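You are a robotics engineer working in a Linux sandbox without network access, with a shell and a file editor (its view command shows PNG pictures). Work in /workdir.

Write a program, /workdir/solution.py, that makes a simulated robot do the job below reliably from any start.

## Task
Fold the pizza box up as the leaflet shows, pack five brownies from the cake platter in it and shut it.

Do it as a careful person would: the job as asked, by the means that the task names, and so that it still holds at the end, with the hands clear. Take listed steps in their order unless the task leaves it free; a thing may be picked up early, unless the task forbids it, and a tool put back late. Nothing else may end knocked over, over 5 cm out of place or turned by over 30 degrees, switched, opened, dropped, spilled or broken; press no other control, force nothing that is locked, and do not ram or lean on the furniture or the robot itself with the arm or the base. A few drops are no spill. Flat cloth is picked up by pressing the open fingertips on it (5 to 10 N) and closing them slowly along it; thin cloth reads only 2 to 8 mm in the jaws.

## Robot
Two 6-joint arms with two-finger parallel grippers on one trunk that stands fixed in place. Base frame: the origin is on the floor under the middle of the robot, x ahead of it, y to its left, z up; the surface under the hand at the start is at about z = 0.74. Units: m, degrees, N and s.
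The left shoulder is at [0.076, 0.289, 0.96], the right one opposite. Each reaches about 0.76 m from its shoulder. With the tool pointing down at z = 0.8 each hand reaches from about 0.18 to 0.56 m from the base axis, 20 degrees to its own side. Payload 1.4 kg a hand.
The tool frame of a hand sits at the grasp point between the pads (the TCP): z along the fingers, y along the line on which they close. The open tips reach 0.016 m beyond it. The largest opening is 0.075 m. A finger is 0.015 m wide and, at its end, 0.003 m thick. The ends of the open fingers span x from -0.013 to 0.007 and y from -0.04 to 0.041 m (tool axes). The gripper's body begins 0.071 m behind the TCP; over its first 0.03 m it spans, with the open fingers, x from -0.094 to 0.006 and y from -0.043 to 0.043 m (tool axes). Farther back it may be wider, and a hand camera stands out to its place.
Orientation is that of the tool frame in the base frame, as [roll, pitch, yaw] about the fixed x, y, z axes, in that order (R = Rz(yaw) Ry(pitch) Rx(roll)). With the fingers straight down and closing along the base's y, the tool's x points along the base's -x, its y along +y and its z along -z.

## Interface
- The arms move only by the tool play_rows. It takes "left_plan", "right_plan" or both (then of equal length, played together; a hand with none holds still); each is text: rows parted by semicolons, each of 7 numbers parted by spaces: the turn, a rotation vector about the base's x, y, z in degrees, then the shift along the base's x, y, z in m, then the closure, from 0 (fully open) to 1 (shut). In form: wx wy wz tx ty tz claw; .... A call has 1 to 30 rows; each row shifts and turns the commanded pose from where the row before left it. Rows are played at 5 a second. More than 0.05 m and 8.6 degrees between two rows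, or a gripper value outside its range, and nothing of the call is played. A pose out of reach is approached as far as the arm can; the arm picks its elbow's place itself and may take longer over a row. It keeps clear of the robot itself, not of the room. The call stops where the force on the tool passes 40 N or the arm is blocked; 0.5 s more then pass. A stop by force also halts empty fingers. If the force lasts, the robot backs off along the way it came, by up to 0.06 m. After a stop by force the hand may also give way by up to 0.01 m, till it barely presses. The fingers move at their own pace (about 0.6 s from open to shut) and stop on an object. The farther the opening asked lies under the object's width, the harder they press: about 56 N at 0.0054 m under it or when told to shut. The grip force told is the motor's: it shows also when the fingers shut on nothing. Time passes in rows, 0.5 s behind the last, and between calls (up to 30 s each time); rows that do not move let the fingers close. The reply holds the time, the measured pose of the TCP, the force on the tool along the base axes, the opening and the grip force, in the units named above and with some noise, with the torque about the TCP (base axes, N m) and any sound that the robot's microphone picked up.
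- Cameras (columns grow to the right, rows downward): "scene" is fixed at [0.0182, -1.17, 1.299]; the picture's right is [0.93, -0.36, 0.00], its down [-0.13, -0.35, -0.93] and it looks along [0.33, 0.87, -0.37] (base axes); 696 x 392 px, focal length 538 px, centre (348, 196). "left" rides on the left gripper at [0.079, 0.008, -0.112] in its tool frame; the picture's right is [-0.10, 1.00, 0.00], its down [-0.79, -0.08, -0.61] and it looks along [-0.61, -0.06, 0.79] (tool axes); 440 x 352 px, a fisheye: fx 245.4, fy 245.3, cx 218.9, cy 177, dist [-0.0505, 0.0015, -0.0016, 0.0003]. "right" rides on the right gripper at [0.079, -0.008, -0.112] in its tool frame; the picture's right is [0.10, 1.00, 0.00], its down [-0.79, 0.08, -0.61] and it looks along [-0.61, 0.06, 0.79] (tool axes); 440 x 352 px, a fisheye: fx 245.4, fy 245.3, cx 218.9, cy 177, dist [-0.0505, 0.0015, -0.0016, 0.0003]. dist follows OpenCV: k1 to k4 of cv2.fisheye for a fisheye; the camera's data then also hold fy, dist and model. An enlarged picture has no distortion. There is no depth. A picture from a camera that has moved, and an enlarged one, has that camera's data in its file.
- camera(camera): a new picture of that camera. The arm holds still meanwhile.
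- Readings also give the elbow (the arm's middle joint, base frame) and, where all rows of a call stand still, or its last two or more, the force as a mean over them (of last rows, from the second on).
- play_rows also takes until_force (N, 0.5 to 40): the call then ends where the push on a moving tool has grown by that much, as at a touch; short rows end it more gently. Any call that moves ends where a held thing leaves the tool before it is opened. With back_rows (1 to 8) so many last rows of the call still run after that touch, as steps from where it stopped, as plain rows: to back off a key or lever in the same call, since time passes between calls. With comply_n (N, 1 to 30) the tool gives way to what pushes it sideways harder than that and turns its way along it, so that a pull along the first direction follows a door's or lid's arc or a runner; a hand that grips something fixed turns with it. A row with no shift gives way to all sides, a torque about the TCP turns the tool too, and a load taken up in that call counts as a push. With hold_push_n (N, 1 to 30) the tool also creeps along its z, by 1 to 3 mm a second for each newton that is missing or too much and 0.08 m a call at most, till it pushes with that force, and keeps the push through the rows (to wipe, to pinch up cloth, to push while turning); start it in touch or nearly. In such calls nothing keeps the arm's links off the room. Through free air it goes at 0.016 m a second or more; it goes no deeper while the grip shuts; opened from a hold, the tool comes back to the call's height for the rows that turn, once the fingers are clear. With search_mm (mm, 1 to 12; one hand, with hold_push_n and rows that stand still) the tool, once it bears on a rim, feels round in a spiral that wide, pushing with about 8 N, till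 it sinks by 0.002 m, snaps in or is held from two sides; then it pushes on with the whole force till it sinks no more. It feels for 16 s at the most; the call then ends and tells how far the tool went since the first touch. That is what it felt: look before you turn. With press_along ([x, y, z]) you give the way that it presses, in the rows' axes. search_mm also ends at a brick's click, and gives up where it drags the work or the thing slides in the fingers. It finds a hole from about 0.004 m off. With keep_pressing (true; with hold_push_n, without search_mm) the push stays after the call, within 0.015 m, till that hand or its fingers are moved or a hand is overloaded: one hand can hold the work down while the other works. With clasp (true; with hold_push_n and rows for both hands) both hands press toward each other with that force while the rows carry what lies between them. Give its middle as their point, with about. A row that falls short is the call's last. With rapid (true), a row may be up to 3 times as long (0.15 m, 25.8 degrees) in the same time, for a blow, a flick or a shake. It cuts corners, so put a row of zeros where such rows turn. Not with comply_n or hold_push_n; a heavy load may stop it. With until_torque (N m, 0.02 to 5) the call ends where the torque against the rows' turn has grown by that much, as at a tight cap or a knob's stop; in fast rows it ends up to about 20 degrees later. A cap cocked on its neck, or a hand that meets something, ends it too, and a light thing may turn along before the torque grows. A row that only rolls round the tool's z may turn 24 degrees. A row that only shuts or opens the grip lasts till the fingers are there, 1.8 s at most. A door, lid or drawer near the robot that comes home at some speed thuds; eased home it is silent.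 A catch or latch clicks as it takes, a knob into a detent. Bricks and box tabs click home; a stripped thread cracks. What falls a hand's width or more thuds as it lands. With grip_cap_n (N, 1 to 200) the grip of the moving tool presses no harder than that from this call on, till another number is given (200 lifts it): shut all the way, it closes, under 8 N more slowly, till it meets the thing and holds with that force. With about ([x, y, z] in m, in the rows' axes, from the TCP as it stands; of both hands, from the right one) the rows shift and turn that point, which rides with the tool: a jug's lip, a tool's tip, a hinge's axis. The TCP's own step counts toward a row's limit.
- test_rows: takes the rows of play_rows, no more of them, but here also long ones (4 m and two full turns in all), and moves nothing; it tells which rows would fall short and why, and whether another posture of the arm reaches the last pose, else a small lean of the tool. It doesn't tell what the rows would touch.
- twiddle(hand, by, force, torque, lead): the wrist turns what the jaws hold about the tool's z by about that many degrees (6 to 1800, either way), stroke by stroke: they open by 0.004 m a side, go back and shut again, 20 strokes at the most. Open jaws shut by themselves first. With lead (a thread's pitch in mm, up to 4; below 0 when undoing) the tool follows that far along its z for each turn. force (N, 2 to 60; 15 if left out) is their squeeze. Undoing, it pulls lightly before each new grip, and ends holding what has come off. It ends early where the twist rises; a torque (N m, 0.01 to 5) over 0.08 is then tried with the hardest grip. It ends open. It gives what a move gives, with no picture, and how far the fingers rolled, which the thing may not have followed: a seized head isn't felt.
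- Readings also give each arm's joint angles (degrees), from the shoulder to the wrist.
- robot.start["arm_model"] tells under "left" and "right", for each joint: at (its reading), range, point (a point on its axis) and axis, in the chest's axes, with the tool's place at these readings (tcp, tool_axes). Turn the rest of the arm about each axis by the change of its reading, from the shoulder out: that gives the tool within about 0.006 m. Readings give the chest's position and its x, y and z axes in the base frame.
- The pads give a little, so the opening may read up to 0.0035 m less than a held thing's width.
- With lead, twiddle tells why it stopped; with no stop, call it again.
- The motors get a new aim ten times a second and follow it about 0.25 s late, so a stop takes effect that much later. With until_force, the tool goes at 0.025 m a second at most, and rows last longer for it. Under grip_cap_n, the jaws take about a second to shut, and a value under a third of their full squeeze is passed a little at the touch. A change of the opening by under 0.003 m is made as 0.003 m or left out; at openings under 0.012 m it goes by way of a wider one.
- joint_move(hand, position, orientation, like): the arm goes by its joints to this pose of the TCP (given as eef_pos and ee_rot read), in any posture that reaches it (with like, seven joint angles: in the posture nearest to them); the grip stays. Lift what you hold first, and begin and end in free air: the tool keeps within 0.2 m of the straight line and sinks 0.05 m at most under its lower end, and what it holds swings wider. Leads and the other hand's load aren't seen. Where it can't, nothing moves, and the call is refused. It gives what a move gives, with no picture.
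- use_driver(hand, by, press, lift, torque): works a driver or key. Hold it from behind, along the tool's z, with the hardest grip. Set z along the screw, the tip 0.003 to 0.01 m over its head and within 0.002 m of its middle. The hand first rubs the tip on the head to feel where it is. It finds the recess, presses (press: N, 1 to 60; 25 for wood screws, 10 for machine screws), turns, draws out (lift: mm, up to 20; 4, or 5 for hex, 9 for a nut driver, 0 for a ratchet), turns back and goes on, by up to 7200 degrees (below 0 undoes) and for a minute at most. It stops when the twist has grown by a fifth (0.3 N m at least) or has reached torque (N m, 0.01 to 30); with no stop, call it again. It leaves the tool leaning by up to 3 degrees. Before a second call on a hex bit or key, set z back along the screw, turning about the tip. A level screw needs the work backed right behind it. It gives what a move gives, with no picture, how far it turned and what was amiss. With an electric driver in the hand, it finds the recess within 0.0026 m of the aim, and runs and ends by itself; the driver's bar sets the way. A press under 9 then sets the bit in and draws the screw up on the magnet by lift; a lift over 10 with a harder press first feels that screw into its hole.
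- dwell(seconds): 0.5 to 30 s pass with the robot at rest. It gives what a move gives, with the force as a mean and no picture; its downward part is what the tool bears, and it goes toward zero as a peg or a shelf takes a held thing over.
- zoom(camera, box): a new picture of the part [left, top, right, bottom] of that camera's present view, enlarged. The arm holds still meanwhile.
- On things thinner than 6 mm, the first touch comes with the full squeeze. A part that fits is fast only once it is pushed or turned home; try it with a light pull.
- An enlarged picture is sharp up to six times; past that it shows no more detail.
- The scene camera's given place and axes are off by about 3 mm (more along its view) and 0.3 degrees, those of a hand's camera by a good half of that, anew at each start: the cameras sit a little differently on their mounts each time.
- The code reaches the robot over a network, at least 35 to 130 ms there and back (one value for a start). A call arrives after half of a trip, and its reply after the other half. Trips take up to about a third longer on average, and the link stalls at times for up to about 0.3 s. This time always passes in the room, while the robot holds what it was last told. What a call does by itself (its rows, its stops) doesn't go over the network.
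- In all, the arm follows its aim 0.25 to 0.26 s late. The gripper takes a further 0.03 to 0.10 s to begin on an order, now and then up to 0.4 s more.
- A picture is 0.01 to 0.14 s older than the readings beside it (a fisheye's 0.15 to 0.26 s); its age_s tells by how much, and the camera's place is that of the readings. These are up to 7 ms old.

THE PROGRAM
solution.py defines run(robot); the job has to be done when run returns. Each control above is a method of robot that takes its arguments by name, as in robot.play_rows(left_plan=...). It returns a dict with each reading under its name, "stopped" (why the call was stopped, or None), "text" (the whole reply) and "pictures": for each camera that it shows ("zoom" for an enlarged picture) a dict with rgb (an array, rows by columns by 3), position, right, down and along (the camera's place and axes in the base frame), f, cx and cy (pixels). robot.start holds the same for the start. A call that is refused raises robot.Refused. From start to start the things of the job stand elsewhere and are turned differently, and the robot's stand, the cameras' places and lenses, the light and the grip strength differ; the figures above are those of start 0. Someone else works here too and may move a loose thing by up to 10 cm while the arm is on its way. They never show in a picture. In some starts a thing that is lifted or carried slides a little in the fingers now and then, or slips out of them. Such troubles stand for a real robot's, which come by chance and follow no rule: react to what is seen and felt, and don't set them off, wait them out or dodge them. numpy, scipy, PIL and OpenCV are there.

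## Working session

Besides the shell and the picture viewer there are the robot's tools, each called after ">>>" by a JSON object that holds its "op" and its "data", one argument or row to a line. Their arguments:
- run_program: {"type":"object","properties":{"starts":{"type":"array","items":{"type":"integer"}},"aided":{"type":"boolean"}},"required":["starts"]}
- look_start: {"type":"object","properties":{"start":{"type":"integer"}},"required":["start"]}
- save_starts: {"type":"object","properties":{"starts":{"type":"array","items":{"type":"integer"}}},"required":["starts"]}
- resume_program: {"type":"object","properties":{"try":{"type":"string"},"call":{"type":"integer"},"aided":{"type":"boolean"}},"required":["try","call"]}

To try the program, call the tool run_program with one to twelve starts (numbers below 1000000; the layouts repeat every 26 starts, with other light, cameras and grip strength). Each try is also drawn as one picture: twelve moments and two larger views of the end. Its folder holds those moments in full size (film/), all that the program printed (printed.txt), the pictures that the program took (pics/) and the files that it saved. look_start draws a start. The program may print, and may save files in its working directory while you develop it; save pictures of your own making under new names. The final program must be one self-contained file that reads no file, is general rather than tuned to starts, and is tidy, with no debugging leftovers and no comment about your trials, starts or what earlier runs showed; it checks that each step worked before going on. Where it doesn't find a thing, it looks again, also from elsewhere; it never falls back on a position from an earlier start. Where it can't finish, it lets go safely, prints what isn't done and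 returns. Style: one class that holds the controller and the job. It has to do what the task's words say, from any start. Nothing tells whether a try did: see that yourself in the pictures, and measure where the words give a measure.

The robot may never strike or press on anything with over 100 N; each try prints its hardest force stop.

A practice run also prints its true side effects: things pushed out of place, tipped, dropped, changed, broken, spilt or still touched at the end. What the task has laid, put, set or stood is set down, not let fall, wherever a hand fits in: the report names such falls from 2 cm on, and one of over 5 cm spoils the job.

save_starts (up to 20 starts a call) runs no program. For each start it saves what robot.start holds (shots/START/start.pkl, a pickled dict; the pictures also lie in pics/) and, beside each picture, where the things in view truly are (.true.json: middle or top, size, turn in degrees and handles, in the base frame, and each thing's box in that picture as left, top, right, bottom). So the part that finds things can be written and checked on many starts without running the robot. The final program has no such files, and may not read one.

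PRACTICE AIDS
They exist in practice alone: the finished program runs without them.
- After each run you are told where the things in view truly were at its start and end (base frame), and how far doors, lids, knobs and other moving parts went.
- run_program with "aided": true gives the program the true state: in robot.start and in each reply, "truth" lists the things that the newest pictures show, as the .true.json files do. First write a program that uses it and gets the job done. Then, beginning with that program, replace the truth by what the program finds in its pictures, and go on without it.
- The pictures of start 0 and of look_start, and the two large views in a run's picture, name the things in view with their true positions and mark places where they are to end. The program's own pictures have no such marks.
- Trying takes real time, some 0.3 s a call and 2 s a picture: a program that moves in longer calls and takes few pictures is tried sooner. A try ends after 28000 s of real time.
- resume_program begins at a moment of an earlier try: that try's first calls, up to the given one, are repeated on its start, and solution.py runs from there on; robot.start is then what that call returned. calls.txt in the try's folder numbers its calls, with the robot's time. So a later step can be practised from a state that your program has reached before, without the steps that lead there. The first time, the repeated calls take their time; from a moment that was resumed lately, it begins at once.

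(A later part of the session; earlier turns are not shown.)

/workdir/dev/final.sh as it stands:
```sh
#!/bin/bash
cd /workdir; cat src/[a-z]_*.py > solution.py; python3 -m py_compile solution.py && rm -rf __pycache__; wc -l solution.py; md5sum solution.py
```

>>> {"op": "run_program", "data": {
  "starts": [38,90,142,116,150,20,93,15],
  "aided": true
}}

```text
start 38: the program ran to its end; ended at 244 s after 163 calls; force stops 0; side effects: none; picture: runs/112_start38/film.png
truly, at the start (base frame, m): pizza box middle [0.377, 0.054, 0.741], turned -174.0 degrees; brownie middle [0.566, 0.21, 0.757], turned -87.0 degrees; pizza box inside top [0.377, 0.052, 0.743], turned -174.0 degrees; brownie middle [0.564, 0.132, 0.757], turned -92.0 degrees; brownie middle [0.566, -0.023, 0.757], turned -88.0 degrees; brownie middle [0.565, -0.1, 0.757], turned -87.0 degrees; brownie middle [0.565, 0.055, 0.757], turned -91.0 degrees; pizza box right back ear middle [0.268, -0.084, 0.741], turned to 0.0 degrees (shut 90.0, open 0.0); pizza box right lid wing middle [0.29, -0.209, 0.741], turned to 0.0 degrees (shut 90.0, open 0.0); pizza box back wall middle [0.389, -0.073, 0.741], turned to -0.0 degrees (shut 90.0, open 0.0); pizza box lid middle [0.401, -0.194, 0.741], turned to 0.0 degrees (shut 90.0, open 0.0); pizza box right side middle [0.255, 0.042, 0.741], turned to 0.0 degrees (shut 90.0, open 0.0); pizza box lid flap middle [0.413, -0.311, 0.741], turned to 0.0 degrees (shut 90.0, open 0.0); pizza box inner wall middle [0.359, 0.237, 0.741], turned to 0.0 degrees (shut 90.0, open 0.0); pizza box left back ear middle [0.511, -0.06, 0.741], turned to 0.0 degrees (shut 90.0, open 0.0); pizza box left lid wing middle [0.513, -0.187, 0.741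], turned to 0.0 degrees (shut 90.0, open 0.0)
truly, at the end (base frame, m): pizza box middle [0.377, 0.054, 0.741], turned -174.0 degrees; brownie middle [0.424, 0.006, 0.753], turned -175.0 degrees; pizza box inside top [0.377, 0.052, 0.743], turned -174.0 degrees; brownie middle [0.342, -0.002, 0.753], turned -175.0 degrees; brownie middle [0.412, 0.103, 0.753], turned 95.0 degrees; brownie middle [0.42, 0.055, 0.753], turned -175.0 degrees; brownie middle [0.34, 0.047, 0.753], turned -175.0 degrees; pizza box lid flap middle [0.413, -0.311, 0.741], turned to 0.0 degrees (shut 90.0, open 0.0); pizza box inner wall middle [0.359, 0.237, 0.741], turned to -0.0 degrees (shut 90.0, open 0.0); pizza box right lid wing middle [0.29, -0.209, 0.741], turned to 0.0 degrees (shut 90.0, open 0.0); pizza box lid middle [0.401, -0.194, 0.741], turned to -0.0 degrees (shut 90.0, open 0.0); pizza box wall top middle [0.361, 0.209, 0.742], turned to -0.0 degrees (shut 90.0, open 0.0); pizza box front wall middle [0.364, 0.18, 0.741], turned to 0.0 degrees (shut 90.0, open 0.0); pizza box right front ear middle [0.243, 0.169, 0.742], turned to -0.0 degrees (shut 90.0, open 0.0); pizza box left lid wing middle [0.513, -0.187, 0.741], turned to 0.0 degrees (shut 90.0, open 0.0); pizza box left front ear middle [0.486, 0.193, 0.742], turned to 0.0 degrees (shut 90.0, open 0.0)
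truly, parts that move: pizza box right back ear turns from 90 (shut) to 0 (open) degrees: 0 at the start, 0 to 0 on the way, 0 at the end; pizza box right lid wing turns from 90 (shut) to 0 (open) degrees: 0 at the start, 0 to 0 on the way, 0 at the end; pizza box back wall turns from 90 (shut) to 0 (open) degrees: -0 at the start, -0 to -0 on the way, 0 at the end; pizza box lid turns from 90 (shut) to 0 (open) degrees: 0 at the start, 0 to 0 on the way, -0 at the end; pizza box right side turns from 90 (shut) to 0 (open) degrees: 0 at the start, 0 to 0 on the way, 0 at the end; pizza box lid flap turns from 90 (shut) to 0 (open) degrees: 0 at the start, 0 to 0 on the way, 0 at the end; pizza box inner wall turns from 90 (shut) to 0 (open) degrees: 0 at the start, 0 to 0 on the way, -0 at the end; pizza box left back ear turns from 90 (shut) to 0 (open) degrees: 0 at the start, 0 to 0 on the way, 0 at the end
stage1 #17 t24; packed #161 t240; MARK stop #161 t240 ; MARK end #163 t244 ;

start 90: the program ran to its end; ended at 194 s after 131 calls; force stops 0; side effects: none; picture: runs/112_start90/film.png
truly, at the start (base frame, m): pizza box middle [0.377, 0.054, 0.741], turned -174.0 degrees; brownie middle [0.566, 0.21, 0.757], turned -87.0 degrees; pizza box inside top [0.377, 0.052, 0.743], turned -174.0 degrees; brownie middle [0.564, 0.132, 0.757], turned -92.0 degrees; brownie middle [0.566, -0.023, 0.757], turned -88.0 degrees; brownie middle [0.565, -0.1, 0.757], turned -87.0 degrees; brownie middle [0.565, 0.055, 0.757], turned -91.0 degrees; pizza box wall top middle [0.361, 0.209, 0.741], turned to -0.0 degrees (shut 90.0, open 0.0); pizza box front wall middle [0.364, 0.18, 0.741], turned to -0.0 degrees (shut 90.0, open 0.0); pizza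 box inner wall middle [0.359, 0.237, 0.741], turned to 0.0 degrees (shut 90.0, open 0.0); pizza box right back ear middle [0.268, -0.084, 0.741], turned to 0.0 degrees (shut 90.0, open 0.0); pizza box right lid wing middle [0.29, -0.209, 0.741], turned to 0.0 degrees (shut 90.0, open 0.0); pizza box back wall middle [0.389, -0.073, 0.741], turned to -0.0 degrees (shut 90.0, open 0.0); pizza box right front ear middle [0.243, 0.169, 0.741], turned to -0.0 degrees (shut 90.0, open 0.0); pizza box lid middle [0.401, -0.194, 0.741], turned to 0.0 degrees (shut 90.0, open 0.0); pizza box left front ear middle [0.486, 0.193, 0.741], turned to -0.0 degrees (shut 90.0, open 0.0)
truly, at the end (base frame, m): pizza box middle [0.379, 0.055, 0.741], turned -175.0 degrees; brownie middle [0.424, -0.012, 0.753], turned 10.0 degrees; pizza box inside top [0.379, 0.053, 0.743], turned -175.0 degrees; brownie middle [0.344, 0.001, 0.753], turned 3.0 degrees; brownie middle [0.417, 0.054, 0.753], turned -174.0 degrees; brownie middle [0.34, 0.049, 0.753], turned -177.0 degrees; brownie middle [0.412, 0.102, 0.753], turned -174.0 degrees; pizza box lid flap middle [0.413, -0.311, 0.741], turned to 0.0 degrees (shut 90.0, open 0.0); pizza box inner wall middle [0.361, 0.238, 0.742], turned to 0.0 degrees (shut 90.0, open 0.0); pizza box right lid wing middle [0.291, -0.208, 0.742], turned to 0.0 degrees (shut 90.0, open 0.0); pizza box wall top middle [0.364, 0.21, 0.742], turned to 0.0 degrees (shut 90.0, open 0.0); pizza box lid middle [0.402, -0.194, 0.742], turned to -0.0 degrees (shut 90.0, open 0.0); pizza box front wall middle [0.367, 0.181, 0.742], turned to 0.0 degrees (shut 90.0, open 0.0); pizza box right front ear middle [0.245, 0.17, 0.742], turned to 0.0 degrees (shut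 90.0, open 0.0); pizza box left lid wing middle [0.514, -0.187, 0.742], turned to 0.0 degrees (shut 90.0, open 0.0); pizza box left front ear middle [0.488, 0.193, 0.742], turned to 0.0 degrees (shut 90.0, open 0.0)
truly, parts that move: pizza box wall top turns from 90 (shut) to 0 (open) degrees: -0 at the start, -0 to -0 on the way, 0 at the end; pizza box front wall turns from 90 (shut) to 0 (open) degrees: -0 at the start, -0 to -0 on the way, 0 at the end; pizza box inner wall turns from 90 (shut) to 0 (open) degrees: 0 at the start, 0 to 0 on the way, 0 at the end; pizza box right back ear turns from 90 (shut) to 0 (open) degrees: 0 at the start, 0 to 0 on the way, 0 at the end; pizza box right lid wing turns from 90 (shut) to 0 (open) degrees: 0 at the start, 0 to 0 on the way, 0 at the end; pizza box back wall turns from 90 (shut) to 0 (open) degrees: -0 at the start, -0 to -0 on the way, 0 at the end; pizza box right front ear turns from 90 (shut) to 0 (open) degrees: -0 at the start, -0 to -0 on the way, 0 at the end; pizza box lid turns from 90 (shut) to 0 (open) degrees: 0 at the start, 0 to 0 on the way, -0 at the end
stage1 #17 t23; packed #129 t190; MARK stop #129 t190 ; MARK end #131 t194 ;

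start 142: the program ran to its end; ended at 212 s after 137 calls; force stops 1, the hardest at 40 N; side effects: none; picture: runs/112_start142/film.png
truly, at the start (base frame, m): pizza box middle [0.377, 0.054, 0.741], turned -174.0 degrees; brownie middle [0.566, 0.21, 0.757], turned -87.0 degrees; pizza box inside top [0.377, 0.052, 0.743], turned -174.0 degrees; brownie middle [0.564, 0.132, 0.757], turned -92.0 degrees; brownie middle [0.566, -0.023, 0.757], turned -88.0 degrees; brownie middle [0.565, -0.1, 0.757], turned -87.0 degrees; brownie middle [0.565, 0.055, 0.757], turned -91.0 degrees; pizza box inner wall middle [0.359, 0.237, 0.741], turned to 0.0 degrees (shut 90.0, open 0.0); pizza box wall top middle [0.361, 0.209, 0.741], turned to -0.0 degrees (shut 90.0, open 0.0); pizza box front wall middle [0.364, 0.18, 0.741], turned to -0.0 degrees (shut 90.0, open 0.0); pizza box right back ear middle [0.268, -0.084, 0.741], turned to 0.0 degrees (shut 90.0, open 0.0); pizza box back wall middle [0.389, -0.073, 0.741], turned to -0.0 degrees (shut 90.0, open 0.0); pizza box right lid wing middle [0.29, -0.209, 0.741], turned to 0.0 degrees (shut 90.0, open 0.0); pizza box left front ear middle [0.486, 0.193, 0.741], turned to -0.0 degrees (shut 90.0, open 0.0); pizza box lid middle [0.401, -0.194, 0.741], turned to 0.0 degrees (shut 90.0, open 0.0); pizza box right front ear middle [0.243, 0.169, 0.741], turned to -0.0 degrees (shut 90.0, open 0.0)
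truly, at the end (base frame, m): pizza box middle [0.377, 0.054, 0.741], turned -174.0 degrees; brownie middle [0.42, 0.001, 0.753], turned -175.0 degrees; pizza box inside top [0.377, 0.052, 0.743], turned -174.0 degrees; brownie middle [0.344, -0.006, 0.753], turned -175.0 degrees; brownie middle [0.421, 0.052, 0.753], turned -174.0 degrees; brownie middle [0.338, 0.049, 0.753], turned -174.0 degrees; brownie middle [0.413, 0.1, 0.753], turned -174.0 degrees; pizza box lid flap middle [0.413, -0.311, 0.741], turned to 0.0 degrees (shut 90.0, open 0.0); pizza box inner wall middle [0.359, 0.237, 0.741], turned to -0.0 degrees (shut 90.0, open 0.0); pizza box right lid wing middle [0.29, -0.209, 0.741], turned to 0.0 degrees (shut 90.0, open 0.0); pizza box wall top middle [0.361, 0.209, 0.741], turned to -0.0 degrees (shut 90.0, open 0.0); pizza box lid middle [0.401, -0.194, 0.741], turned to -0.0 degrees (shut 90.0, open 0.0); pizza box front wall middle [0.364, 0.18, 0.741], turned to 0.0 degrees (shut 90.0, open 0.0); pizza box right front ear middle [0.243, 0.169, 0.742], turned to 0.0 degrees (shut 90.0, open 0.0); pizza box left lid wing middle [0.513, -0.187, 0.741], turned to 0.0 degrees (shut 90.0, open 0.0); pizza box left front ear middle [0.486, 0.193, 0.742], turned to -0.0 degrees (shut 90.0, open 0.0)
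truly, parts that move: pizza box inner wall turns from 90 (shut) to 0 (open) degrees: 0 at the start, 0 to 0 on the way, -0 at the end; pizza box wall top turns from 90 (shut) to 0 (open) degrees: -0 at the start, -0 to -0 on the way, -0 at the end; pizza box front wall turns from 90 (shut) to 0 (open) degrees: -0 at the start, -0 to -0 on the way, 0 at the end; pizza box right back ear turns from 90 (shut) to 0 (open) degrees: 0 at the start, 0 to 0 on the way, 0 at the end; pizza box back wall turns from 90 (shut) to 0 (open) degrees: -0 at the start, -0 to -0 on the way, 0 at the end; pizza box right lid wing turns from 90 (shut) to 0 (open) degrees: 0 at the start, 0 to 0 on the way, 0 at the end; pizza box left front ear turns from 90 (shut) to 0 (open) degrees: -0 at the start, -0 to -0 on the way, -0 at the end; pizza box lid turns from 90 (shut) to 0 (open) degrees: 0 at the start, 0 to 0 on the way, -0 at the end
stage1 #17 t24; packed #135 t208; MARK stop #135 t208 ; MARK end #137 t212 ;

start 116: the program ran to its end; ended at 185 s after 125 calls; force stops 0; side effects: none; picture: runs/112_start116/film.png
truly, at the start (base frame, m): pizza box middle [0.377, 0.054, 0.741], turned -174.0 degrees; brownie middle [0.566, 0.21, 0.757], turned -87.0 degrees; pizza box inside top [0.377, 0.052, 0.743], turned -174.0 degrees; brownie middle [0.564, 0.132, 0.757], turned -92.0 degrees; brownie middle [0.566, -0.023, 0.757], turned -88.0 degrees; brownie middle [0.565, -0.1, 0.757], turned -87.0 degrees; brownie middle [0.565, 0.055, 0.757], turned -91.0 degrees; pizza box inner wall middle [0.359, 0.237, 0.741], turned to 0.0 degrees (shut 90.0, open 0.0); pizza box wall top middle [0.361, 0.209, 0.741], turned to -0.0 degrees (shut 90.0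, open 0.0); pizza box right back ear middle [0.268, -0.084, 0.741], turned to 0.0 degrees (shut 90.0, open 0.0); pizza box front wall middle [0.364, 0.18, 0.741], turned to -0.0 degrees (shut 90.0, open 0.0); pizza box right lid wing middle [0.29, -0.209, 0.741], turned to 0.0 degrees (shut 90.0, open 0.0); pizza box back wall middle [0.389, -0.073, 0.741], turned to -0.0 degrees (shut 90.0, open 0.0); pizza box lid middle [0.401, -0.194, 0.741], turned to 0.0 degrees (shut 90.0, open 0.0); pizza box left front ear middle [0.486, 0.193, 0.741], turned to -0.0 degrees (shut 90.0, open 0.0); pizza box right front ear middle [0.243, 0.169, 0.741], turned to -0.0 degrees (shut 90.0, open 0.0)
truly, at the end (base frame, m): pizza box middle [0.377, 0.054, 0.741], turned -174.0 degrees; brownie middle [0.423, -0.001, 0.753], turned 6.0 degrees; pizza box inside top [0.377, 0.052, 0.743], turned -174.0 degrees; brownie middle [0.343, -0.004, 0.753], turned 6.0 degrees; brownie middle [0.417, 0.059, 0.753], turned -174.0 degrees; brownie middle [0.341, 0.048, 0.753], turned -177.0 degrees; brownie middle [0.412, 0.107, 0.753], turned -174.0 degrees; pizza box lid flap middle [0.413, -0.311, 0.741], turned to -0.0 degrees (shut 90.0, open 0.0); pizza box inner wall middle [0.359, 0.237, 0.741], turned to -0.0 degrees (shut 90.0, open 0.0); pizza box right lid wing middle [0.29, -0.209, 0.741], turned to 0.0 degrees (shut 90.0, open 0.0); pizza box wall top middle [0.361, 0.209, 0.741], turned to -0.0 degrees (shut 90.0, open 0.0); pizza box lid middle [0.401, -0.194, 0.741], turned to -0.0 degrees (shut 90.0, open 0.0); pizza box front wall middle [0.364, 0.18, 0.741], turned to 0.0 degrees (shut 90.0, open 0.0); pizza box right front ear middle [0.243, 0.169, 0.741], turned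 to -0.0 degrees (shut 90.0, open 0.0); pizza box left front ear middle [0.486, 0.193, 0.742], turned to 0.0 degrees (shut 90.0, open 0.0); pizza box left lid wing middle [0.513, -0.187, 0.741], turned to 0.0 degrees (shut 90.0, open 0.0)
truly, parts that move: pizza box inner wall turns from 90 (shut) to 0 (open) degrees: 0 at the start, 0 to 0 on the way, -0 at the end; pizza box wall top turns from 90 (shut) to 0 (open) degrees: -0 at the start, -0 to -0 on the way, -0 at the end; pizza box right back ear turns from 90 (shut) to 0 (open) degrees: 0 at the start, 0 to 0 on the way, 0 at the end; pizza box front wall turns from 90 (shut) to 0 (open) degrees: -0 at the start, -0 to -0 on the way, 0 at the end; pizza box right lid wing turns from 90 (shut) to 0 (open) degrees: 0 at the start, 0 to 0 on the way, 0 at the end; pizza box back wall turns from 90 (shut) to 0 (open) degrees: -0 at the start, -0 to -0 on the way, 0 at the end; pizza box lid turns from 90 (shut) to 0 (open) degrees: 0 at the start, 0 to 0 on the way, -0 at the end; pizza box left front ear turns from 90 (shut) to 0 (open) degrees: -0 at the start, -0 to -0 on the way, 0 at the end
stage1 #17 t23; packed #123 t181; MARK stop #123 t181 ; MARK end #125 t185 ;

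start 150: the program ran to its end; ended at 187 s after 120 calls; force stops 0; side effects: none; picture: runs/112_start150/film.png
truly, at the start (base frame, m): pizza box middle [0.376, 0.053, 0.741], turned -179.0 degrees; brownie middle [0.615, -0.15, 0.757], turned -87.0 degrees; pizza box inside top [0.376, 0.051, 0.743], turned -179.0 degrees; brownie middle [0.616, 0.16, 0.757], turned -87.0 degrees; brownie middle [0.616, -0.072, 0.757], turned -88.0 degrees; brownie middle [0.614, 0.083, 0.757], turned -92.0 degrees; brownie middle [0.615, 0.005, 0.757], turned -91.0 degrees; pizza box right front ear middle [0.251, 0.178, 0.741], turned to -0.0 degrees (shut 90.0, open 0.0); pizza box front wall middle [0.373, 0.18, 0.741], turned to -0.0 degrees (shut 90.0, open 0.0); pizza box wall top middle [0.373, 0.209, 0.741], turned to -0.0 degrees (shut 90.0, open 0.0); pizza box right side middle [0.254, 0.05, 0.741], turned to 0.0 degrees (shut 90.0, open 0.0); pizza box inner wall middle [0.372, 0.237, 0.741], turned to 0.0 degrees (shut 90.0, open 0.0); pizza box lid flap middle [0.383, -0.314, 0.741], turned to 0.0 degrees (shut 90.0, open 0.0); pizza box left front ear middle [0.495, 0.182, 0.741], turned to -0.0 degrees (shut 90.0, open 0.0); pizza box left side middle [0.498, 0.055, 0.741], turned to 0.0 degrees (shut 90.0, open 0.0); pizza box right back ear middle [0.256, -0.076, 0.741], turned to 0.0 degrees (shut 90.0, open 0.0)
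truly, at the end (base frame, m): pizza box middle [0.377, 0.053, 0.741], turned -179.0 degrees; brownie middle [0.414, 0.0, 0.753], turned 2.0 degrees; pizza box inside top [0.377, 0.051, 0.743], turned -179.0 degrees; brownie middle [0.335, -0.005, 0.753], turned 2.0 degrees; brownie middle [0.419, 0.054, 0.753], turned -179.0 degrees; brownie middle [0.339, 0.051, 0.753], turned -179.0 degrees; brownie middle [0.416, 0.103, 0.753], turned -179.0 degrees; pizza box lid flap middle [0.384, -0.314, 0.741], turned to 0.0 degrees (shut 90.0, open 0.0); pizza box inner wall middle [0.374, 0.237, 0.742], turned to 0.0 degrees (shut 90.0, open 0.0); pizza box wall top middle [0.374, 0.209, 0.742], turned to 0.0 degrees (shut 90.0, open 0.0); pizza box right lid wing middle [0.27, -0.202, 0.742], turned to 0.0 degrees (shut 90.0, open 0.0); pizza box right front ear middle [0.253, 0.178, 0.742], turned to 0.0 degrees (shut 90.0, open 0.0); pizza box front wall middle [0.375, 0.18, 0.742], turned to 0.0 degrees (shut 90.0, open 0.0); pizza box lid middle [0.382, -0.196, 0.741], turned to -0.0 degrees (shut 90.0, open 0.0); pizza box left front ear middle [0.497, 0.183, 0.742], turned to 0.0 degrees (shut 90.0, open 0.0); pizza box left lid wing middle [0.494, -0.198, 0.742], turned to 0.0 degrees (shut 90.0, open 0.0)
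truly, parts that move: pizza box right front ear turns from 90 (shut) to 0 (open) degrees: -0 at the start, -0 to -0 on the way, 0 at the end; pizza box front wall turns from 90 (shut) to 0 (open) degrees: -0 at the start, -0 to -0 on the way, 0 at the end; pizza box wall top turns from 90 (shut) to 0 (open) degrees: -0 at the start, -0 to -0 on the way, 0 at the end; pizza box right side turns from 90 (shut) to 0 (open) degrees: 0 at the start, 0 to 0 on the way, 0 at the end; pizza box inner wall turns from 90 (shut) to 0 (open) degrees: 0 at the start, 0 to 0 on the way, 0 at the end; pizza box lid flap turns from 90 (shut) to 0 (open) degrees: 0 at the start, 0 to 0 on the way, 0 at the end; pizza box left front ear turns from 90 (shut) to 0 (open) degrees: -0 at the start, -0 to -0 on the way, 0 at the end; pizza box left side turns from 90 (shut) to 0 (open) degrees: 0 at the start, 0 to 0 on the way, 0 at the end
stage1 #17 t22; packed #118 t183; MARK stop #118 t183 ; MARK end #120 t187 ;

start 20: the program ran to its end; ended at 183 s after 124 calls; force stops 0; side effects: none; picture: runs/112_start20/film.png
truly, at the start (base frame, m): pizza box middle [0.376, 0.053, 0.741], turned -179.0 degrees; brownie middle [0.615, -0.15, 0.757], turned -87.0 degrees; pizza box inside top [0.376, 0.051, 0.743], turned -179.0 degrees; brownie middle [0.616, 0.16, 0.757], turned -87.0 degrees; brownie middle [0.616, -0.072, 0.757], turned -88.0 degrees; brownie middle [0.614, 0.083, 0.757], turned -92.0 degrees; brownie middle [0.615, 0.005, 0.757], turned -91.0 degrees; pizza box right front ear middle [0.251, 0.178, 0.741], turned to -0.0 degrees (shut 90.0, open 0.0); pizza box front wall middle [0.373, 0.18, 0.741], turned to -0.0 degrees (shut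 90.0, open 0.0); pizza box wall top middle [0.373, 0.209, 0.741], turned to -0.0 degrees (shut 90.0, open 0.0); pizza box right side middle [0.254, 0.05, 0.741], turned to 0.0 degrees (shut 90.0, open 0.0); pizza box inner wall middle [0.372, 0.237, 0.741], turned to 0.0 degrees (shut 90.0, open 0.0); pizza box lid flap middle [0.382, -0.314, 0.741], turned to 0.0 degrees (shut 90.0, open 0.0); pizza box left front ear middle [0.495, 0.182, 0.741], turned to -0.0 degrees (shut 90.0, open 0.0); pizza box left side middle [0.498, 0.055, 0.741], turned to 0.0 degrees (shut 90.0, open 0.0); pizza box right back ear middle [0.256, -0.076, 0.741], turned to 0.0 degrees (shut 90.0, open 0.0)
truly, at the end (base frame, m): pizza box middle [0.376, 0.053, 0.741], turned -179.0 degrees; brownie middle [0.417, -0.004, 0.753], turned 1.0 degrees; pizza box inside top [0.376, 0.051, 0.743], turned -179.0 degrees; brownie middle [0.334, -0.005, 0.753], turned 1.0 degrees; brownie middle [0.416, 0.05, 0.753], turned -180.0 degrees; brownie middle [0.339, 0.053, 0.753], turned -179.0 degrees; brownie middle [0.416, 0.098, 0.753], turned 180.0 degrees; pizza box lid flap middle [0.382, -0.314, 0.741], turned to 0.0 degrees (shut 90.0, open 0.0); pizza box inner wall middle [0.372, 0.237, 0.741], turned to -0.0 degrees (shut 90.0, open 0.0); pizza box wall top middle [0.373, 0.209, 0.741], turned to -0.0 degrees (shut 90.0, open 0.0); pizza box right lid wing middle [0.268, -0.202, 0.741], turned to 0.0 degrees (shut 90.0, open 0.0); pizza box right front ear middle [0.251, 0.178, 0.741], turned to -0.0 degrees (shut 90.0, open 0.0); pizza box front wall middle [0.373, 0.18, 0.741], turned to 0.0 degrees (shut 90.0, open 0.0); pizza box lid middle [0.38, -0.197, 0.741], turned to -0.0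 degrees (shut 90.0, open 0.0); pizza box left front ear middle [0.495, 0.182, 0.741], turned to -0.0 degrees (shut 90.0, open 0.0); pizza box left lid wing middle [0.492, -0.198, 0.741], turned to 0.0 degrees (shut 90.0, open 0.0)
truly, parts that move: pizza box right front ear turns from 90 (shut) to 0 (open) degrees: -0 at the start, -0 to -0 on the way, -0 at the end; pizza box front wall turns from 90 (shut) to 0 (open) degrees: -0 at the start, -0 to -0 on the way, 0 at the end; pizza box wall top turns from 90 (shut) to 0 (open) degrees: -0 at the start, -0 to -0 on the way, -0 at the end; pizza box right side turns from 90 (shut) to 0 (open) degrees: 0 at the start, 0 to 0 on the way, 0 at the end; pizza box inner wall turns from 90 (shut) to 0 (open) degrees: 0 at the start, 0 to 0 on the way, -0 at the end; pizza box lid flap turns from 90 (shut) to 0 (open) degrees: 0 at the start, 0 to 0 on the way, 0 at the end; pizza box left front ear turns from 90 (shut) to 0 (open) degrees: -0 at the start, -0 to -0 on the way, -0 at the end; pizza box left side turns from 90 (shut) to 0 (open) degrees: 0 at the start, 0 to 0 on the way, 0 at the end
stage1 #17 t22; packed #122 t179; MARK stop #122 t179 ; MARK end #124 t183 ;

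start 93: the program ran to its end; ended at 202 s after 136 calls; force stops 0; side effects: none; picture: runs/112_start93/film.png
truly, at the start (base frame, m): pizza box middle [0.395, 0.103, 0.741], turned 157.0 degrees; brownie middle [0.615, 0.005, 0.757], turned -91.0 degrees; pizza box inside top [0.394, 0.101, 0.743], turned 157.0 degrees; brownie middle [0.616, 0.16, 0.757], turned -87.0 degrees; brownie middle [0.614, 0.083, 0.757], turned -92.0 degrees; brownie middle [0.616, -0.072, 0.757], turned -88.0 degrees; brownie middle [0.615, -0.15, 0.757], turned -87.0 degrees; pizza box lid middle [0.299, -0.127, 0.741], turned to -0.0 degrees (shut 90.0, open 0.0); pizza box right side middle [0.282, 0.15, 0.741], turned to 0.0 degrees (shut 90.0, open 0.0); pizza box right front ear middle [0.331, 0.268, 0.741], turned to -0.0 degrees (shut 90.0, open 0.0); pizza box left lid wing middle [0.402, -0.173, 0.741], turned to 0.0 degrees (shut 90.0, open 0.0); pizza box lid flap middle [0.254, -0.236, 0.741], turned to 0.0 degrees (shut 90.0, open 0.0); pizza box right lid wing middle [0.194, -0.088, 0.741], turned to 0.0 degrees (shut 90.0, open 0.0); pizza box back wall middle [0.346, -0.015, 0.741], turned to -0.0 degrees (shut 90.0, open 0.0); pizza box right back ear middle [0.233, 0.033, 0.741], turned to 0.0 degrees (shut 90.0, open 0.0); pizza box front wall middle [0.443, 0.221, 0.741], turned to -0.0 degrees (shut 90.0, open 0.0)
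truly, at the end (base frame, m): pizza box middle [0.396, 0.103, 0.741], turned 157.0 degrees; brownie middle [0.407, 0.037, 0.753], turned -22.0 degrees; pizza box inside top [0.395, 0.101, 0.743], turned 157.0 degrees; brownie middle [0.339, 0.072, 0.753], turned -22.0 degrees; brownie middle [0.432, 0.084, 0.753], turned 158.0 degrees; brownie middle [0.36, 0.121, 0.753], turned 157.0 degrees; brownie middle [0.449, 0.13, 0.753], turned -22.0 degrees; pizza box right front ear middle [0.332, 0.267, 0.742], turned to 0.0 degrees (shut 90.0, open 0.0); pizza box lid flap middle [0.255, -0.236, 0.741], turned to 0.0 degrees (shut 90.0, open 0.0); pizza box inner wall middle [0.466, 0.273, 0.742], turned to -0.0 degrees (shut 90.0, open 0.0); pizza box wall top middle [0.456, 0.247, 0.742], turned to -0.0 degrees (shut 90.0, open 0.0); pizza box front wall middle [0.444, 0.221, 0.742], turned to 0.0 degrees (shut 90.0, open 0.0); pizza box right side middle [0.283, 0.15, 0.742], turned to 0.0 degrees (shut 90.0, open 0.0); pizza box left lid wing middle [0.403, -0.173, 0.742], turned to 0.0 degrees (shut 90.0, open 0.0); pizza box lid middle [0.3, -0.127, 0.741], turned to -0.0 degrees (shut 90.0, open 0.0); pizza box left front ear middle [0.557, 0.174, 0.742], turned to -0.0 degrees (shut 90.0, open 0.0)
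truly, parts that move: pizza box lid turns from 90 (shut) to 0 (open) degrees: -0 at the start, -0 to -0 on the way, -0 at the end; pizza box right side turns from 90 (shut) to 0 (open) degrees: 0 at the start, 0 to 0 on the way, 0 at the end; pizza box right front ear turns from 90 (shut) to 0 (open) degrees: -0 at the start, -0 to -0 on the way, 0 at the end; pizza box left lid wing turns from 90 (shut) to 0 (open) degrees: 0 at the start, 0 to 0 on the way, 0 at the end; pizza box lid flap turns from 90 (shut) to 0 (open) degrees: 0 at the start, 0 to 0 on the way, 0 at the end; pizza box right lid wing turns from 90 (shut) to 0 (open) degrees: 0 at the start, 0 to 0 on the way, -0 at the end; pizza box back wall turns from 90 (shut) to 0 (open) degrees: -0 at the start, -0 to -0 on the way, 0 at the end; pizza box right back ear turns from 90 (shut) to 0 (open) degrees: 0 at the start, 0 to 0 on the way, 0 at the end
stage1 #17 t22; packed #134 t197; MARK stop #134 t197 ; MARK end #136 t202 ;

start 15: the program ran to its end; ended at 192 s after 125 calls; force stops 0; side effects: none; picture: runs/112_start15/film.png
truly, at the start (base frame, m): pizza box middle [0.395, 0.103, 0.741], turned 157.0 degrees; brownie middle [0.615, 0.005, 0.757], turned -91.0 degrees; pizza box inside top [0.394, 0.101, 0.743], turned 157.0 degrees; brownie middle [0.616, 0.16, 0.757], turned -87.0 degrees; brownie middle [0.614, 0.083, 0.757], turned -92.0 degrees; brownie middle [0.616, -0.072, 0.757], turned -88.0 degrees; brownie middle [0.615, -0.15, 0.757], turned -87.0 degrees; pizza box right side middle [0.282, 0.15, 0.741], turned to 0.0 degrees (shut 90.0, open 0.0); pizza box right front ear middle [0.331, 0.268, 0.741], turned to -0.0 degrees (shut 90.0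, open 0.0); pizza box right back ear middle [0.233, 0.033, 0.741], turned to 0.0 degrees (shut 90.0, open 0.0); pizza box front wall middle [0.443, 0.221, 0.741], turned to -0.0 degrees (shut 90.0, open 0.0); pizza box back wall middle [0.346, -0.015, 0.741], turned to -0.0 degrees (shut 90.0, open 0.0); pizza box wall top middle [0.454, 0.247, 0.741], turned to -0.0 degrees (shut 90.0, open 0.0); pizza box inner wall middle [0.465, 0.274, 0.741], turned to 0.0 degrees (shut 90.0, open 0.0); pizza box lid flap middle [0.254, -0.236, 0.741], turned to 0.0 degrees (shut 90.0, open 0.0); pizza box left side middle [0.508, 0.056, 0.741], turned to 0.0 degrees (shut 90.0, open 0.0)
truly, at the end (base frame, m): pizza box middle [0.395, 0.103, 0.741], turned 157.0 degrees; brownie middle [0.41, 0.041, 0.753], turned -22.0 degrees; pizza box inside top [0.394, 0.101, 0.743], turned 157.0 degrees; brownie middle [0.336, 0.07, 0.753], turned -22.0 degrees; brownie middle [0.43, 0.085, 0.753], turned 158.0 degrees; brownie middle [0.362, 0.12, 0.753], turned 157.0 degrees; brownie middle [0.45, 0.129, 0.753], turned -23.0 degrees; pizza box right front ear middle [0.331, 0.268, 0.742], turned to -0.0 degrees (shut 90.0, open 0.0); pizza box lid flap middle [0.254, -0.236, 0.741], turned to 0.0 degrees (shut 90.0, open 0.0); pizza box inner wall middle [0.465, 0.274, 0.742], turned to -0.0 degrees (shut 90.0, open 0.0); pizza box wall top middle [0.454, 0.247, 0.742], turned to -0.0 degrees (shut 90.0, open 0.0); pizza box front wall middle [0.443, 0.221, 0.742], turned to 0.0 degrees (shut 90.0, open 0.0); pizza box right side middle [0.282, 0.15, 0.741], turned to 0.0 degrees (shut 90.0, open 0.0); pizza box left lid wing middle [0.402, -0.173, 0.741], turned to 0.0 degrees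 (shut 90.0, open 0.0); pizza box lid middle [0.299, -0.127, 0.741], turned to -0.0 degrees (shut 90.0, open 0.0); pizza box left front ear middle [0.556, 0.174, 0.742], turned to 0.0 degrees (shut 90.0, open 0.0)
truly, parts that move: pizza box right side turns from 90 (shut) to 0 (open) degrees: 0 at the start, 0 to 0 on the way, 0 at the end; pizza box right front ear turns from 90 (shut) to 0 (open) degrees: -0 at the start, -0 to -0 on the way, -0 at the end; pizza box right back ear turns from 90 (shut) to 0 (open) degrees: 0 at the start, 0 to 0 on the way, 0 at the end; pizza box front wall turns from 90 (shut) to 0 (open) degrees: -0 at the start, -0 to -0 on the way, 0 at the end; pizza box back wall turns from 90 (shut) to 0 (open) degrees: -0 at the start, -0 to -0 on the way, 0 at the end; pizza box wall top turns from 90 (shut) to 0 (open) degrees: -0 at the start, -0 to -0 on the way, -0 at the end; pizza box inner wall turns from 90 (shut) to 0 (open) degrees: 0 at the start, 0 to 0 on the way, -0 at the end; pizza box lid flap turns from 90 (shut) to 0 (open) degrees: 0 at the start, 0 to 0 on the way, 0 at the end
stage1 #17 t22; packed #123 t187; MARK stop #123 t187 ; MARK end #125 t192 ;
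```

```bash
cd /workdir; dev/final.sh; cp solution.py /tmp/final_v4.py; cp -r src /tmp/src_35a; grep -n "pick\|set_jaws\|approach\|MISS\|place" runs/112_start38/log.txt | sed -n 1,45p | cut -c1-150
```

```text
1997 solution.py
282bdc789c303a4339a903d04732fb1e  solution.py
26:#28 t41 pick:1717  |r 168,-173,120 w71.0 g0 F-3,-2,-1 
27:#30 t43 pick:1717  |r 244,-156,124 w71.0 g0 F-4,-2,0 
28:#32 t44 pick:1717  |r 189,-77,121 w71.0 g0 F2,2,1 
29:#34 t46 pick:1717  |r 151,-95,119 w71.0 g0 F-3,-2,-1 
32:#38 t50 pick:1717  |r 174,-100,117 w71.0 g0 F-2,-2,-1 stopped in row 7 (right hand): the arm was blocked; the commanded pose is now the measured on
34:#40 t56 pick:1717  |l 154,-95,124 w69.0 g0 F-1,2,0 
35:#42 t58 approach:1695  |l 188,-92,57 w69.0 g0 F-2,1,0 
36:#43 t59 approach:1695  |l 193,-95,55 w69.0 g0 F-2,2,1 
37:#44 t60 approach:1695  |l 193,-96,56 w69.0 g0 F1,-2,-1 
38:MISS l 5
39:#46 t62 approach:1695  |l 187,-95,53 w69.0 g0 F2,-3,-0 
40:#47 t63 approach:1695  |l 188,-92,54 w69.0 g0 F1,-2,0 
41:#48 t65 approach:1697  |l 188,-95,18 w69.0 g0 F-0,-0,0 
42:#49 t68 set_jaws:1750  |l 189,-94,17 w41.3 g3 F-0,1,2 
43:#50 t69 pick:1741  |l 185,-91,40 w41.2 g3 F-0,-0,-1 
47:#54 t78 place:1791  |l 42,-52,18 w41.2 g3 F1,0,0 
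48:#55 t80 place:1791  |l 41,-61,13 w41.2 g4 F-0,1,1 
49:#56 t81 set_jaws:1750  |l 40,-62,13 w62.2 g0 F-1,1,1 
50:#57 t83 place:1793  |l 43,-64,90 w62.2 g0 F-1,1,-1 
53:#60 t87 pick:1717  |l 177,-21,121 w70.6 g0 F-3,2,-0 
54:#62 t89 approach:1695  |l 189,-17,54 w70.6 g0 F-1,-0,0 
55:#63 t90 approach:1695  |l 188,-14,49 w70.6 g0 F-0,1,0 
56:#65 t91 approach:1695  |l 187,-13,47 w70.6 g0 F-2,1,0 
57:#66 t93 approach:1697  |l 190,-17,10 w70.6 g0 F0,0,2 
58:#67 t96 set_jaws:1750  |l 191,-15,9 w43.3 g3 F-2,2,2 
59:#68 t97 pick:1741  |l 188,-14,32 w43.3 g2 F-1,1,-1 
64:#73 t106 place:1791  |l -40,-49,13 w43.3 g2 F0,0,1 
65:#74 t108 place:1791  |l -44,-58,8 w43.3 g2 F-1,0,0 
66:#75 t110 set_jaws:1750  |l -43,-59,9 w62.2 g0 F-1,0,0 
67:#76 t111 place:1793  |l -45,-59,87 w62.2 g0 F-1,-0,-2 
70:#79 t115 pick:1717  |l 192,66,121 w71.3 g0 F-3,1,0 
71:#81 t117 approach:1695  |l 193,61,57 w71.3 g0 F1,2,-0 
72:#82 t118 approach:1695  |l 192,63,52 w71.3 g0 F-1,-0,-0 
73:#84 t119 approach:1695  |l 189,62,44 w71.3 g0 F-2,0,0 
74:#85 t120 approach:1695  |l 193,61,46 w71.3 g0 F-2,-1,0 
75:#86 t122 approach:1697  |l 196,58,12 w71.3 g0 F-0,0,0 
76:#87 t125 set_jaws:1750  |l 198,58,10 w44.1 g2 F1,-0,3 
77:#88 t126 pick:1741  |l 192,59,33 w44.1 g2 F0,-1,-1 
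82:#93 t137 set_jaws:1750  |l 40,6,89 w61.5 g0 F0,-0,0 
83:#94 t138 place:1793  |l 40,6,163 w61.5 g0 F0,0,-1 
86:#97 t141 pick:1717  |l 210,147,120 w70.6 g0 F-2,1,-0 
87:#99 t143 approach:1695  |l 203,139,52 w70.6 g0 F2,-0,1 
88:#101 t144 approach:1695  |l 199,137,42 w70.6 g0 F-1,1,0 
89:#102 t146 approach:1695  |l 203,137,44 w70.6 g0 F0,-0,0 
90:#103 t147 approach:1697  |l 205,136,9 w70.6 g0 F1,0,0 
```

>>> {"op": "run_program", "data": {
  "starts": [165,166,167,168,169,170,171,172,173,174,175,176]
}}

```text
start 165: the program ran to its end; ended at 898 s after 426 calls; force stops 7, the hardest at 50 N; side effects: none; picture: runs/113_start165/film.png
truly, at the start (base frame, m): pizza box middle [0.357, 0.06, 0.741], turned -178.0 degrees; brownie middle [0.565, 0.055, 0.757], turned -91.0 degrees; pizza box inside top [0.357, 0.059, 0.743], turned -178.0 degrees; brownie middle [0.564, 0.133, 0.757], turned -92.0 degrees; brownie middle [0.565, -0.1, 0.757], turned -87.0 degrees; brownie middle [0.566, -0.022, 0.757], turned -88.0 degrees; brownie middle [0.566, 0.21, 0.757], turned -87.0 degrees; pizza box wall top middle [0.351, 0.216, 0.741], turned to -0.0 degrees (shut 90.0, open 0.0); pizza box front wall middle [0.352, 0.187, 0.741], turned to -0.0 degrees (shut 90.0, open 0.0); pizza box inner wall middle [0.349, 0.245, 0.741], turned to 0.0 degrees (shut 90.0, open 0.0); pizza box left front ear middle [0.474, 0.193, 0.741], turned to -0.0 degrees (shut 90.0, open 0.0); pizza box right front ear middle [0.23, 0.183, 0.741], turned to -0.0 degrees (shut 90.0, open 0.0); pizza box back wall middle [0.362, -0.067, 0.741], turned to -0.0 degrees (shut 90.0, open 0.0); pizza box right back ear middle [0.24, -0.071, 0.741], turned to 0.0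 degrees (shut 90.0, open 0.0); pizza box lid middle [0.367, -0.189, 0.741], turned to 0.0 degrees (shut 90.0, open 0.0); pizza box right lid wing middle [0.255, -0.197, 0.741], turned to 0.0 degrees (shut 90.0, open 0.0)
truly, at the end (base frame, m): pizza box inside top [0.353, 0.149, 0.743], turned 179.0 degrees; pizza box wall top middle [0.355, 0.25, 0.793], turned to 89.0 degrees (shut 90.0, open 0.0); pizza box front wall middle [0.355, 0.253, 0.767], turned to 89.4 degrees (shut 90.0, open 0.0); pizza box inner wall middle [0.355, 0.246, 0.768], turned to 90.2 degrees (shut 90.0, open 0.0); pizza box lid flap middle [0.355, 0.241, 0.766], turned to 86.0 degrees (shut 90.0, open 0.0); pizza box lid middle [0.353, 0.144, 0.79], turned to 93.8 degrees (shut 90.0, open 0.0); pizza box right side middle [0.257, 0.152, 0.767], turned to 90.2 degrees (shut 90.0, open 0.0); pizza box right lid wing middle [0.262, 0.148, 0.769], turned to 92.1 degrees (shut 90.0, open 0.0); pizza box left side middle [0.45, 0.15, 0.767], turned to 90.5 degrees (shut 90.0, open 0.0); yellow t-shirt middle [0.673, 0.509, 0.773], its own corners (two of the hem, then the upper outer ends) [[0.658, 0.466, 0.741], [0.653, 0.52, 0.741], [0.654, 0.608, 0.741], [0.725, 0.464, 0.741]], the middle of its top edge [0.675, 0.539, 0.797], 19% lying open
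truly, parts that move: pizza box wall top turns from 90 (shut) to 0 (open) degrees: -0 at the start, -1.1 to 89.2 on the way, 89 at the end; pizza box front wall turns from 90 (shut) to 0 (open) degrees: -0 at the start, -0.1 to 90.7 on the way, 89.4 at the end; pizza box inner wall turns from 90 (shut) to 0 (open) degrees: 0 at the start, 0 to 139.8 on the way, 90.2 at the end; pizza box left front ear turns from 90 (shut) to 0 (open) degrees: -0 at the start, -62 to 132.4 on the way, 89.6 at the end; pizza box right front ear turns from 90 (shut) to 0 (open) degrees: -0 at the start, -77 to 134.2 on the way, 89.6 at the end; pizza box back wall turns from 90 (shut) to 0 (open) degrees: -0 at the start, -0.2 to 90.9 on the way, 87.9 at the end; pizza box right back ear turns from 90 (shut) to 0 (open) degrees: 0 at the start, -77 to 172 on the way, 102.4 at the end; pizza box lid turns from 90 (shut) to 0 (open) degrees: 0 at the start, -3.1 to 94.1 on the way, 93.8 at the end

start 166: the program ran to its end; ended at 968 s after 468 calls; force stops 4, the hardest at 47 N; side effects: none; picture: runs/113_start166/film.png
truly, at the start (base frame, m): pizza box middle [0.449, 0.012, 0.741], turned -172.0 degrees; brownie middle [0.664, 0.083, 0.757], turned -92.0 degrees; pizza box inside top [0.45, 0.01, 0.743], turned -172.0 degrees; brownie middle [0.666, 0.16, 0.757], turned -87.0 degrees; brownie middle [0.666, -0.072, 0.757], turned -88.0 degrees; brownie middle [0.665, -0.15, 0.757], turned -87.0 degrees; brownie middle [0.665, 0.005, 0.757], turned -91.0 degrees; pizza box right front ear middle [0.31, 0.12, 0.741], turned to -0.0 degrees (shut 90.0, open 0.0); pizza box front wall middle [0.431, 0.138, 0.741], turned to -0.0 degrees (shut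 90.0, open 0.0); pizza box wall top middle [0.427, 0.166, 0.741], turned to -0.0 degrees (shut 90.0, open 0.0); pizza box right side middle [0.328, -0.006, 0.741], turned to 0.0 degrees (shut 90.0, open 0.0); pizza box inner wall middle [0.423, 0.194, 0.741], turned to 0.0 degrees (shut 90.0, open 0.0); pizza box right back ear middle [0.347, -0.131, 0.741], turned to 0.0 degrees (shut 90.0, open 0.0); pizza box right lid wing middle [0.374, -0.255, 0.741], turned to 0.0 degrees (shut 90.0, open 0.0); pizza box back wall middle [0.467, -0.114, 0.741], turned to -0.0 degrees (shut 90.0, open 0.0); pizza box left front ear middle [0.552, 0.155, 0.741], turned to -0.0 degrees (shut 90.0, open 0.0)
truly, at the end (base frame, m): pizza box wall top middle [0.368, 0.241, 0.793], turned to 89.3 degrees (shut 90.0, open 0.0); pizza box front wall middle [0.368, 0.245, 0.767], turned to 89.4 degrees (shut 90.0, open 0.0); pizza box inner wall middle [0.368, 0.238, 0.767], turned to 89.9 degrees (shut 90.0, open 0.0); pizza box lid flap middle [0.368, 0.233, 0.765], turned to 86.2 degrees (shut 90.0, open 0.0); pizza box lid middle [0.367, 0.136, 0.789], turned to 93.7 degrees (shut 90.0, open 0.0); pizza box right side middle [0.27, 0.144, 0.767], turned to 90.3 degrees (shut 90.0, open 0.0); pizza box right lid wing middle [0.276, 0.141, 0.769], turned to 92.7 degrees (shut 90.0, open 0.0); pizza box left side middle [0.463, 0.142, 0.767], turned to 90.4 degrees (shut 90.0, open 0.0)
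truly, parts that move: pizza box right front ear turns from 90 (shut) to 0 (open) degrees: -0 at the start, -77.3 to 134.7 on the way, 89.6 at the end; pizza box front wall turns from 90 (shut) to 0 (open) degrees: -0 at the start, -0.1 to 90.8 on the way, 89.4 at the end; pizza box wall top turns from 90 (shut) to 0 (open) degrees: -0 at the start, -0.1 to 89.7 on the way, 89.3 at the end; pizza box right side turns from 90 (shut) to 0 (open) degrees: 0 at the start, 0 to 160.6 on the way, 90.3 at the end; pizza box inner wall turns from 90 (shut) to 0 (open) degrees: 0 at the start, 0 to 138.3 on the way, 89.9 at the end; pizza box right back ear turns from 90 (shut) to 0 (open) degrees: 0 at the start, -77.3 to 172 on the way, 102.7 at the end; pizza box right lid wing turns from 90 (shut) to 0 (open) degrees: 0 at the start, 0 to 157.9 on the way, 92.7 at the end; pizza box back wall turns from 90 (shut) to 0 (open) degrees: -0 at the start, -0.5 to 21.8 on the way, 21.8 at the end

start 167: the program ran to its end; ended at 886 s after 429 calls; force stops 5, the hardest at 53 N; side effects: none; picture: runs/113_start167/film.png
truly, at the start (base frame, m): pizza box middle [0.392, -0.055, 0.741], turned 168.0 degrees; brownie middle [0.615, -0.25, 0.757], turned -87.0 degrees; pizza box inside top [0.392, -0.057, 0.743], turned 168.0 degrees; brownie middle [0.616, 0.06, 0.757], turned -87.0 degrees; brownie middle [0.614, -0.017, 0.757], turned -92.0 degrees; brownie middle [0.615, -0.095, 0.757], turned -91.0 degrees; brownie middle [0.616, -0.172, 0.757], turned -88.0 degrees; pizza box right front ear middle [0.3, 0.095, 0.741], turned to -0.0 degrees (shut 90.0, open 0.0); pizza box right back ear middle [0.246, -0.153, 0.741], turned to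 0.0 degrees (shut 90.0, open 0.0); pizza box back wall middle [0.365, -0.18, 0.741], turned to -0.0 degrees (shut 90.0, open 0.0); pizza box right side middle [0.273, -0.029, 0.741], turned to 0.0 degrees (shut 90.0, open 0.0); pizza box right lid wing middle [0.229, -0.278, 0.741], turned to 0.0 degrees (shut 90.0, open 0.0); pizza box lid middle [0.339, -0.299, 0.741], turned to -0.0 degrees (shut 90.0, open 0.0); pizza box front wall middle [0.419, 0.069, 0.741], turned to -0.0 degrees (shut 90.0, open 0.0); pizza box wall top middle [0.425, 0.097, 0.741], turned to -0.0 degrees (shut 90.0, open 0.0); pizza box inner wall middle [0.431, 0.125, 0.741], turned to 0.0 degrees (shut 90.0, open 0.0)
truly, at the end (base frame, m): pizza box middle [0.358, 0.155, 0.741], turned 179.0 degrees; pizza box inside top [0.358, 0.153, 0.743], turned 179.0 degrees; pizza box wall top middle [0.359, 0.253, 0.793], turned to 89.0 degrees (shut 90.0, open 0.0); pizza box front wall middle [0.359, 0.257, 0.767], turned to 89.4 degrees (shut 90.0, open 0.0); pizza box inner wall middle [0.359, 0.249, 0.768], turned to 90.2 degrees (shut 90.0, open 0.0); pizza box lid flap middle [0.359, 0.245, 0.765], turned to 86.5 degrees (shut 90.0, open 0.0); pizza box lid middle [0.358, 0.148, 0.789], turned to 93.4 degrees (shut 90.0, open 0.0); pizza box right side middle [0.261, 0.156, 0.767], turned to 89.9 degrees (shut 90.0, open 0.0); pizza box right lid wing middle [0.267, 0.152, 0.769], turned to 92.5 degrees (shut 90.0, open 0.0); pizza box left side middle [0.454, 0.154, 0.767], turned to 90.4 degrees (shut 90.0, open 0.0)
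truly, parts that move: pizza box right front ear turns from 90 (shut) to 0 (open) degrees: -0 at the start, -76.5 to 133.1 on the way, 89.6 at the end; pizza box right back ear turns from 90 (shut) to 0 (open) degrees: 0 at the start, -76.5 to 172 on the way, 102.3 at the end; pizza box back wall turns from 90 (shut) to 0 (open) degrees: -0 at the start, -2.2 to 90.9 on the way, 89.2 at the end; pizza box right side turns from 90 (shut) to 0 (open) degrees: 0 at the start, 0 to 160.4 on the way, 89.9 at the end; pizza box right lid wing turns from 90 (shut) to 0 (open) degrees: 0 at the start, 0 to 157.5 on the way, 92.5 at the end; pizza box lid turns from 90 (shut) to 0 (open) degrees: -0 at the start, -2.9 to 93.4 on the way, 93.4 at the end; pizza box front wall turns from 90 (shut) to 0 (open) degrees: -0 at the start, -0.2 to 90.7 on the way, 89.4 at the end; pizza box wall top turns from 90 (shut) to 0 (open) degrees: -0 at the start, -0.9 to 89.4 on the way, 89 at the end

start 168: the program ran to its end; ended at 1026 s after 509 calls; force stops 4, the hardest at 54 N; side effects: none; picture: runs/113_start168/film.png
truly, at the start (base frame, m): pizza box middle [0.377, 0.054, 0.741], turned -174.0 degrees; brownie middle [0.566, 0.21, 0.757], turned -87.0 degrees; pizza box inside top [0.377, 0.052, 0.743], turned -174.0 degrees; brownie middle [0.564, 0.132, 0.757], turned -92.0 degrees; brownie middle [0.566, -0.023, 0.757], turned -88.0 degrees; brownie middle [0.565, -0.1, 0.757], turned -87.0 degrees; brownie middle [0.565, 0.055, 0.757], turned -91.0 degrees; pizza box front wall middle [0.364, 0.18, 0.741], turned to -0.0 degrees (shut 90.0, open 0.0); pizza box wall top middle [0.361, 0.209, 0.741], turned to -0.0 degrees (shut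 90.0, open 0.0); pizza box inner wall middle [0.359, 0.237, 0.741], turned to 0.0 degrees (shut 90.0, open 0.0); pizza box right back ear middle [0.268, -0.084, 0.741], turned to 0.0 degrees (shut 90.0, open 0.0); pizza box back wall middle [0.389, -0.073, 0.741], turned to -0.0 degrees (shut 90.0, open 0.0); pizza box right lid wing middle [0.29, -0.209, 0.741], turned to 0.0 degrees (shut 90.0, open 0.0); pizza box right front ear middle [0.243, 0.169, 0.741], turned to -0.0 degrees (shut 90.0, open 0.0); pizza box lid middle [0.401, -0.194, 0.741], turned to 0.0 degrees (shut 90.0, open 0.0); pizza box left front ear middle [0.486, 0.193, 0.741], turned to -0.0 degrees (shut 90.0, open 0.0)
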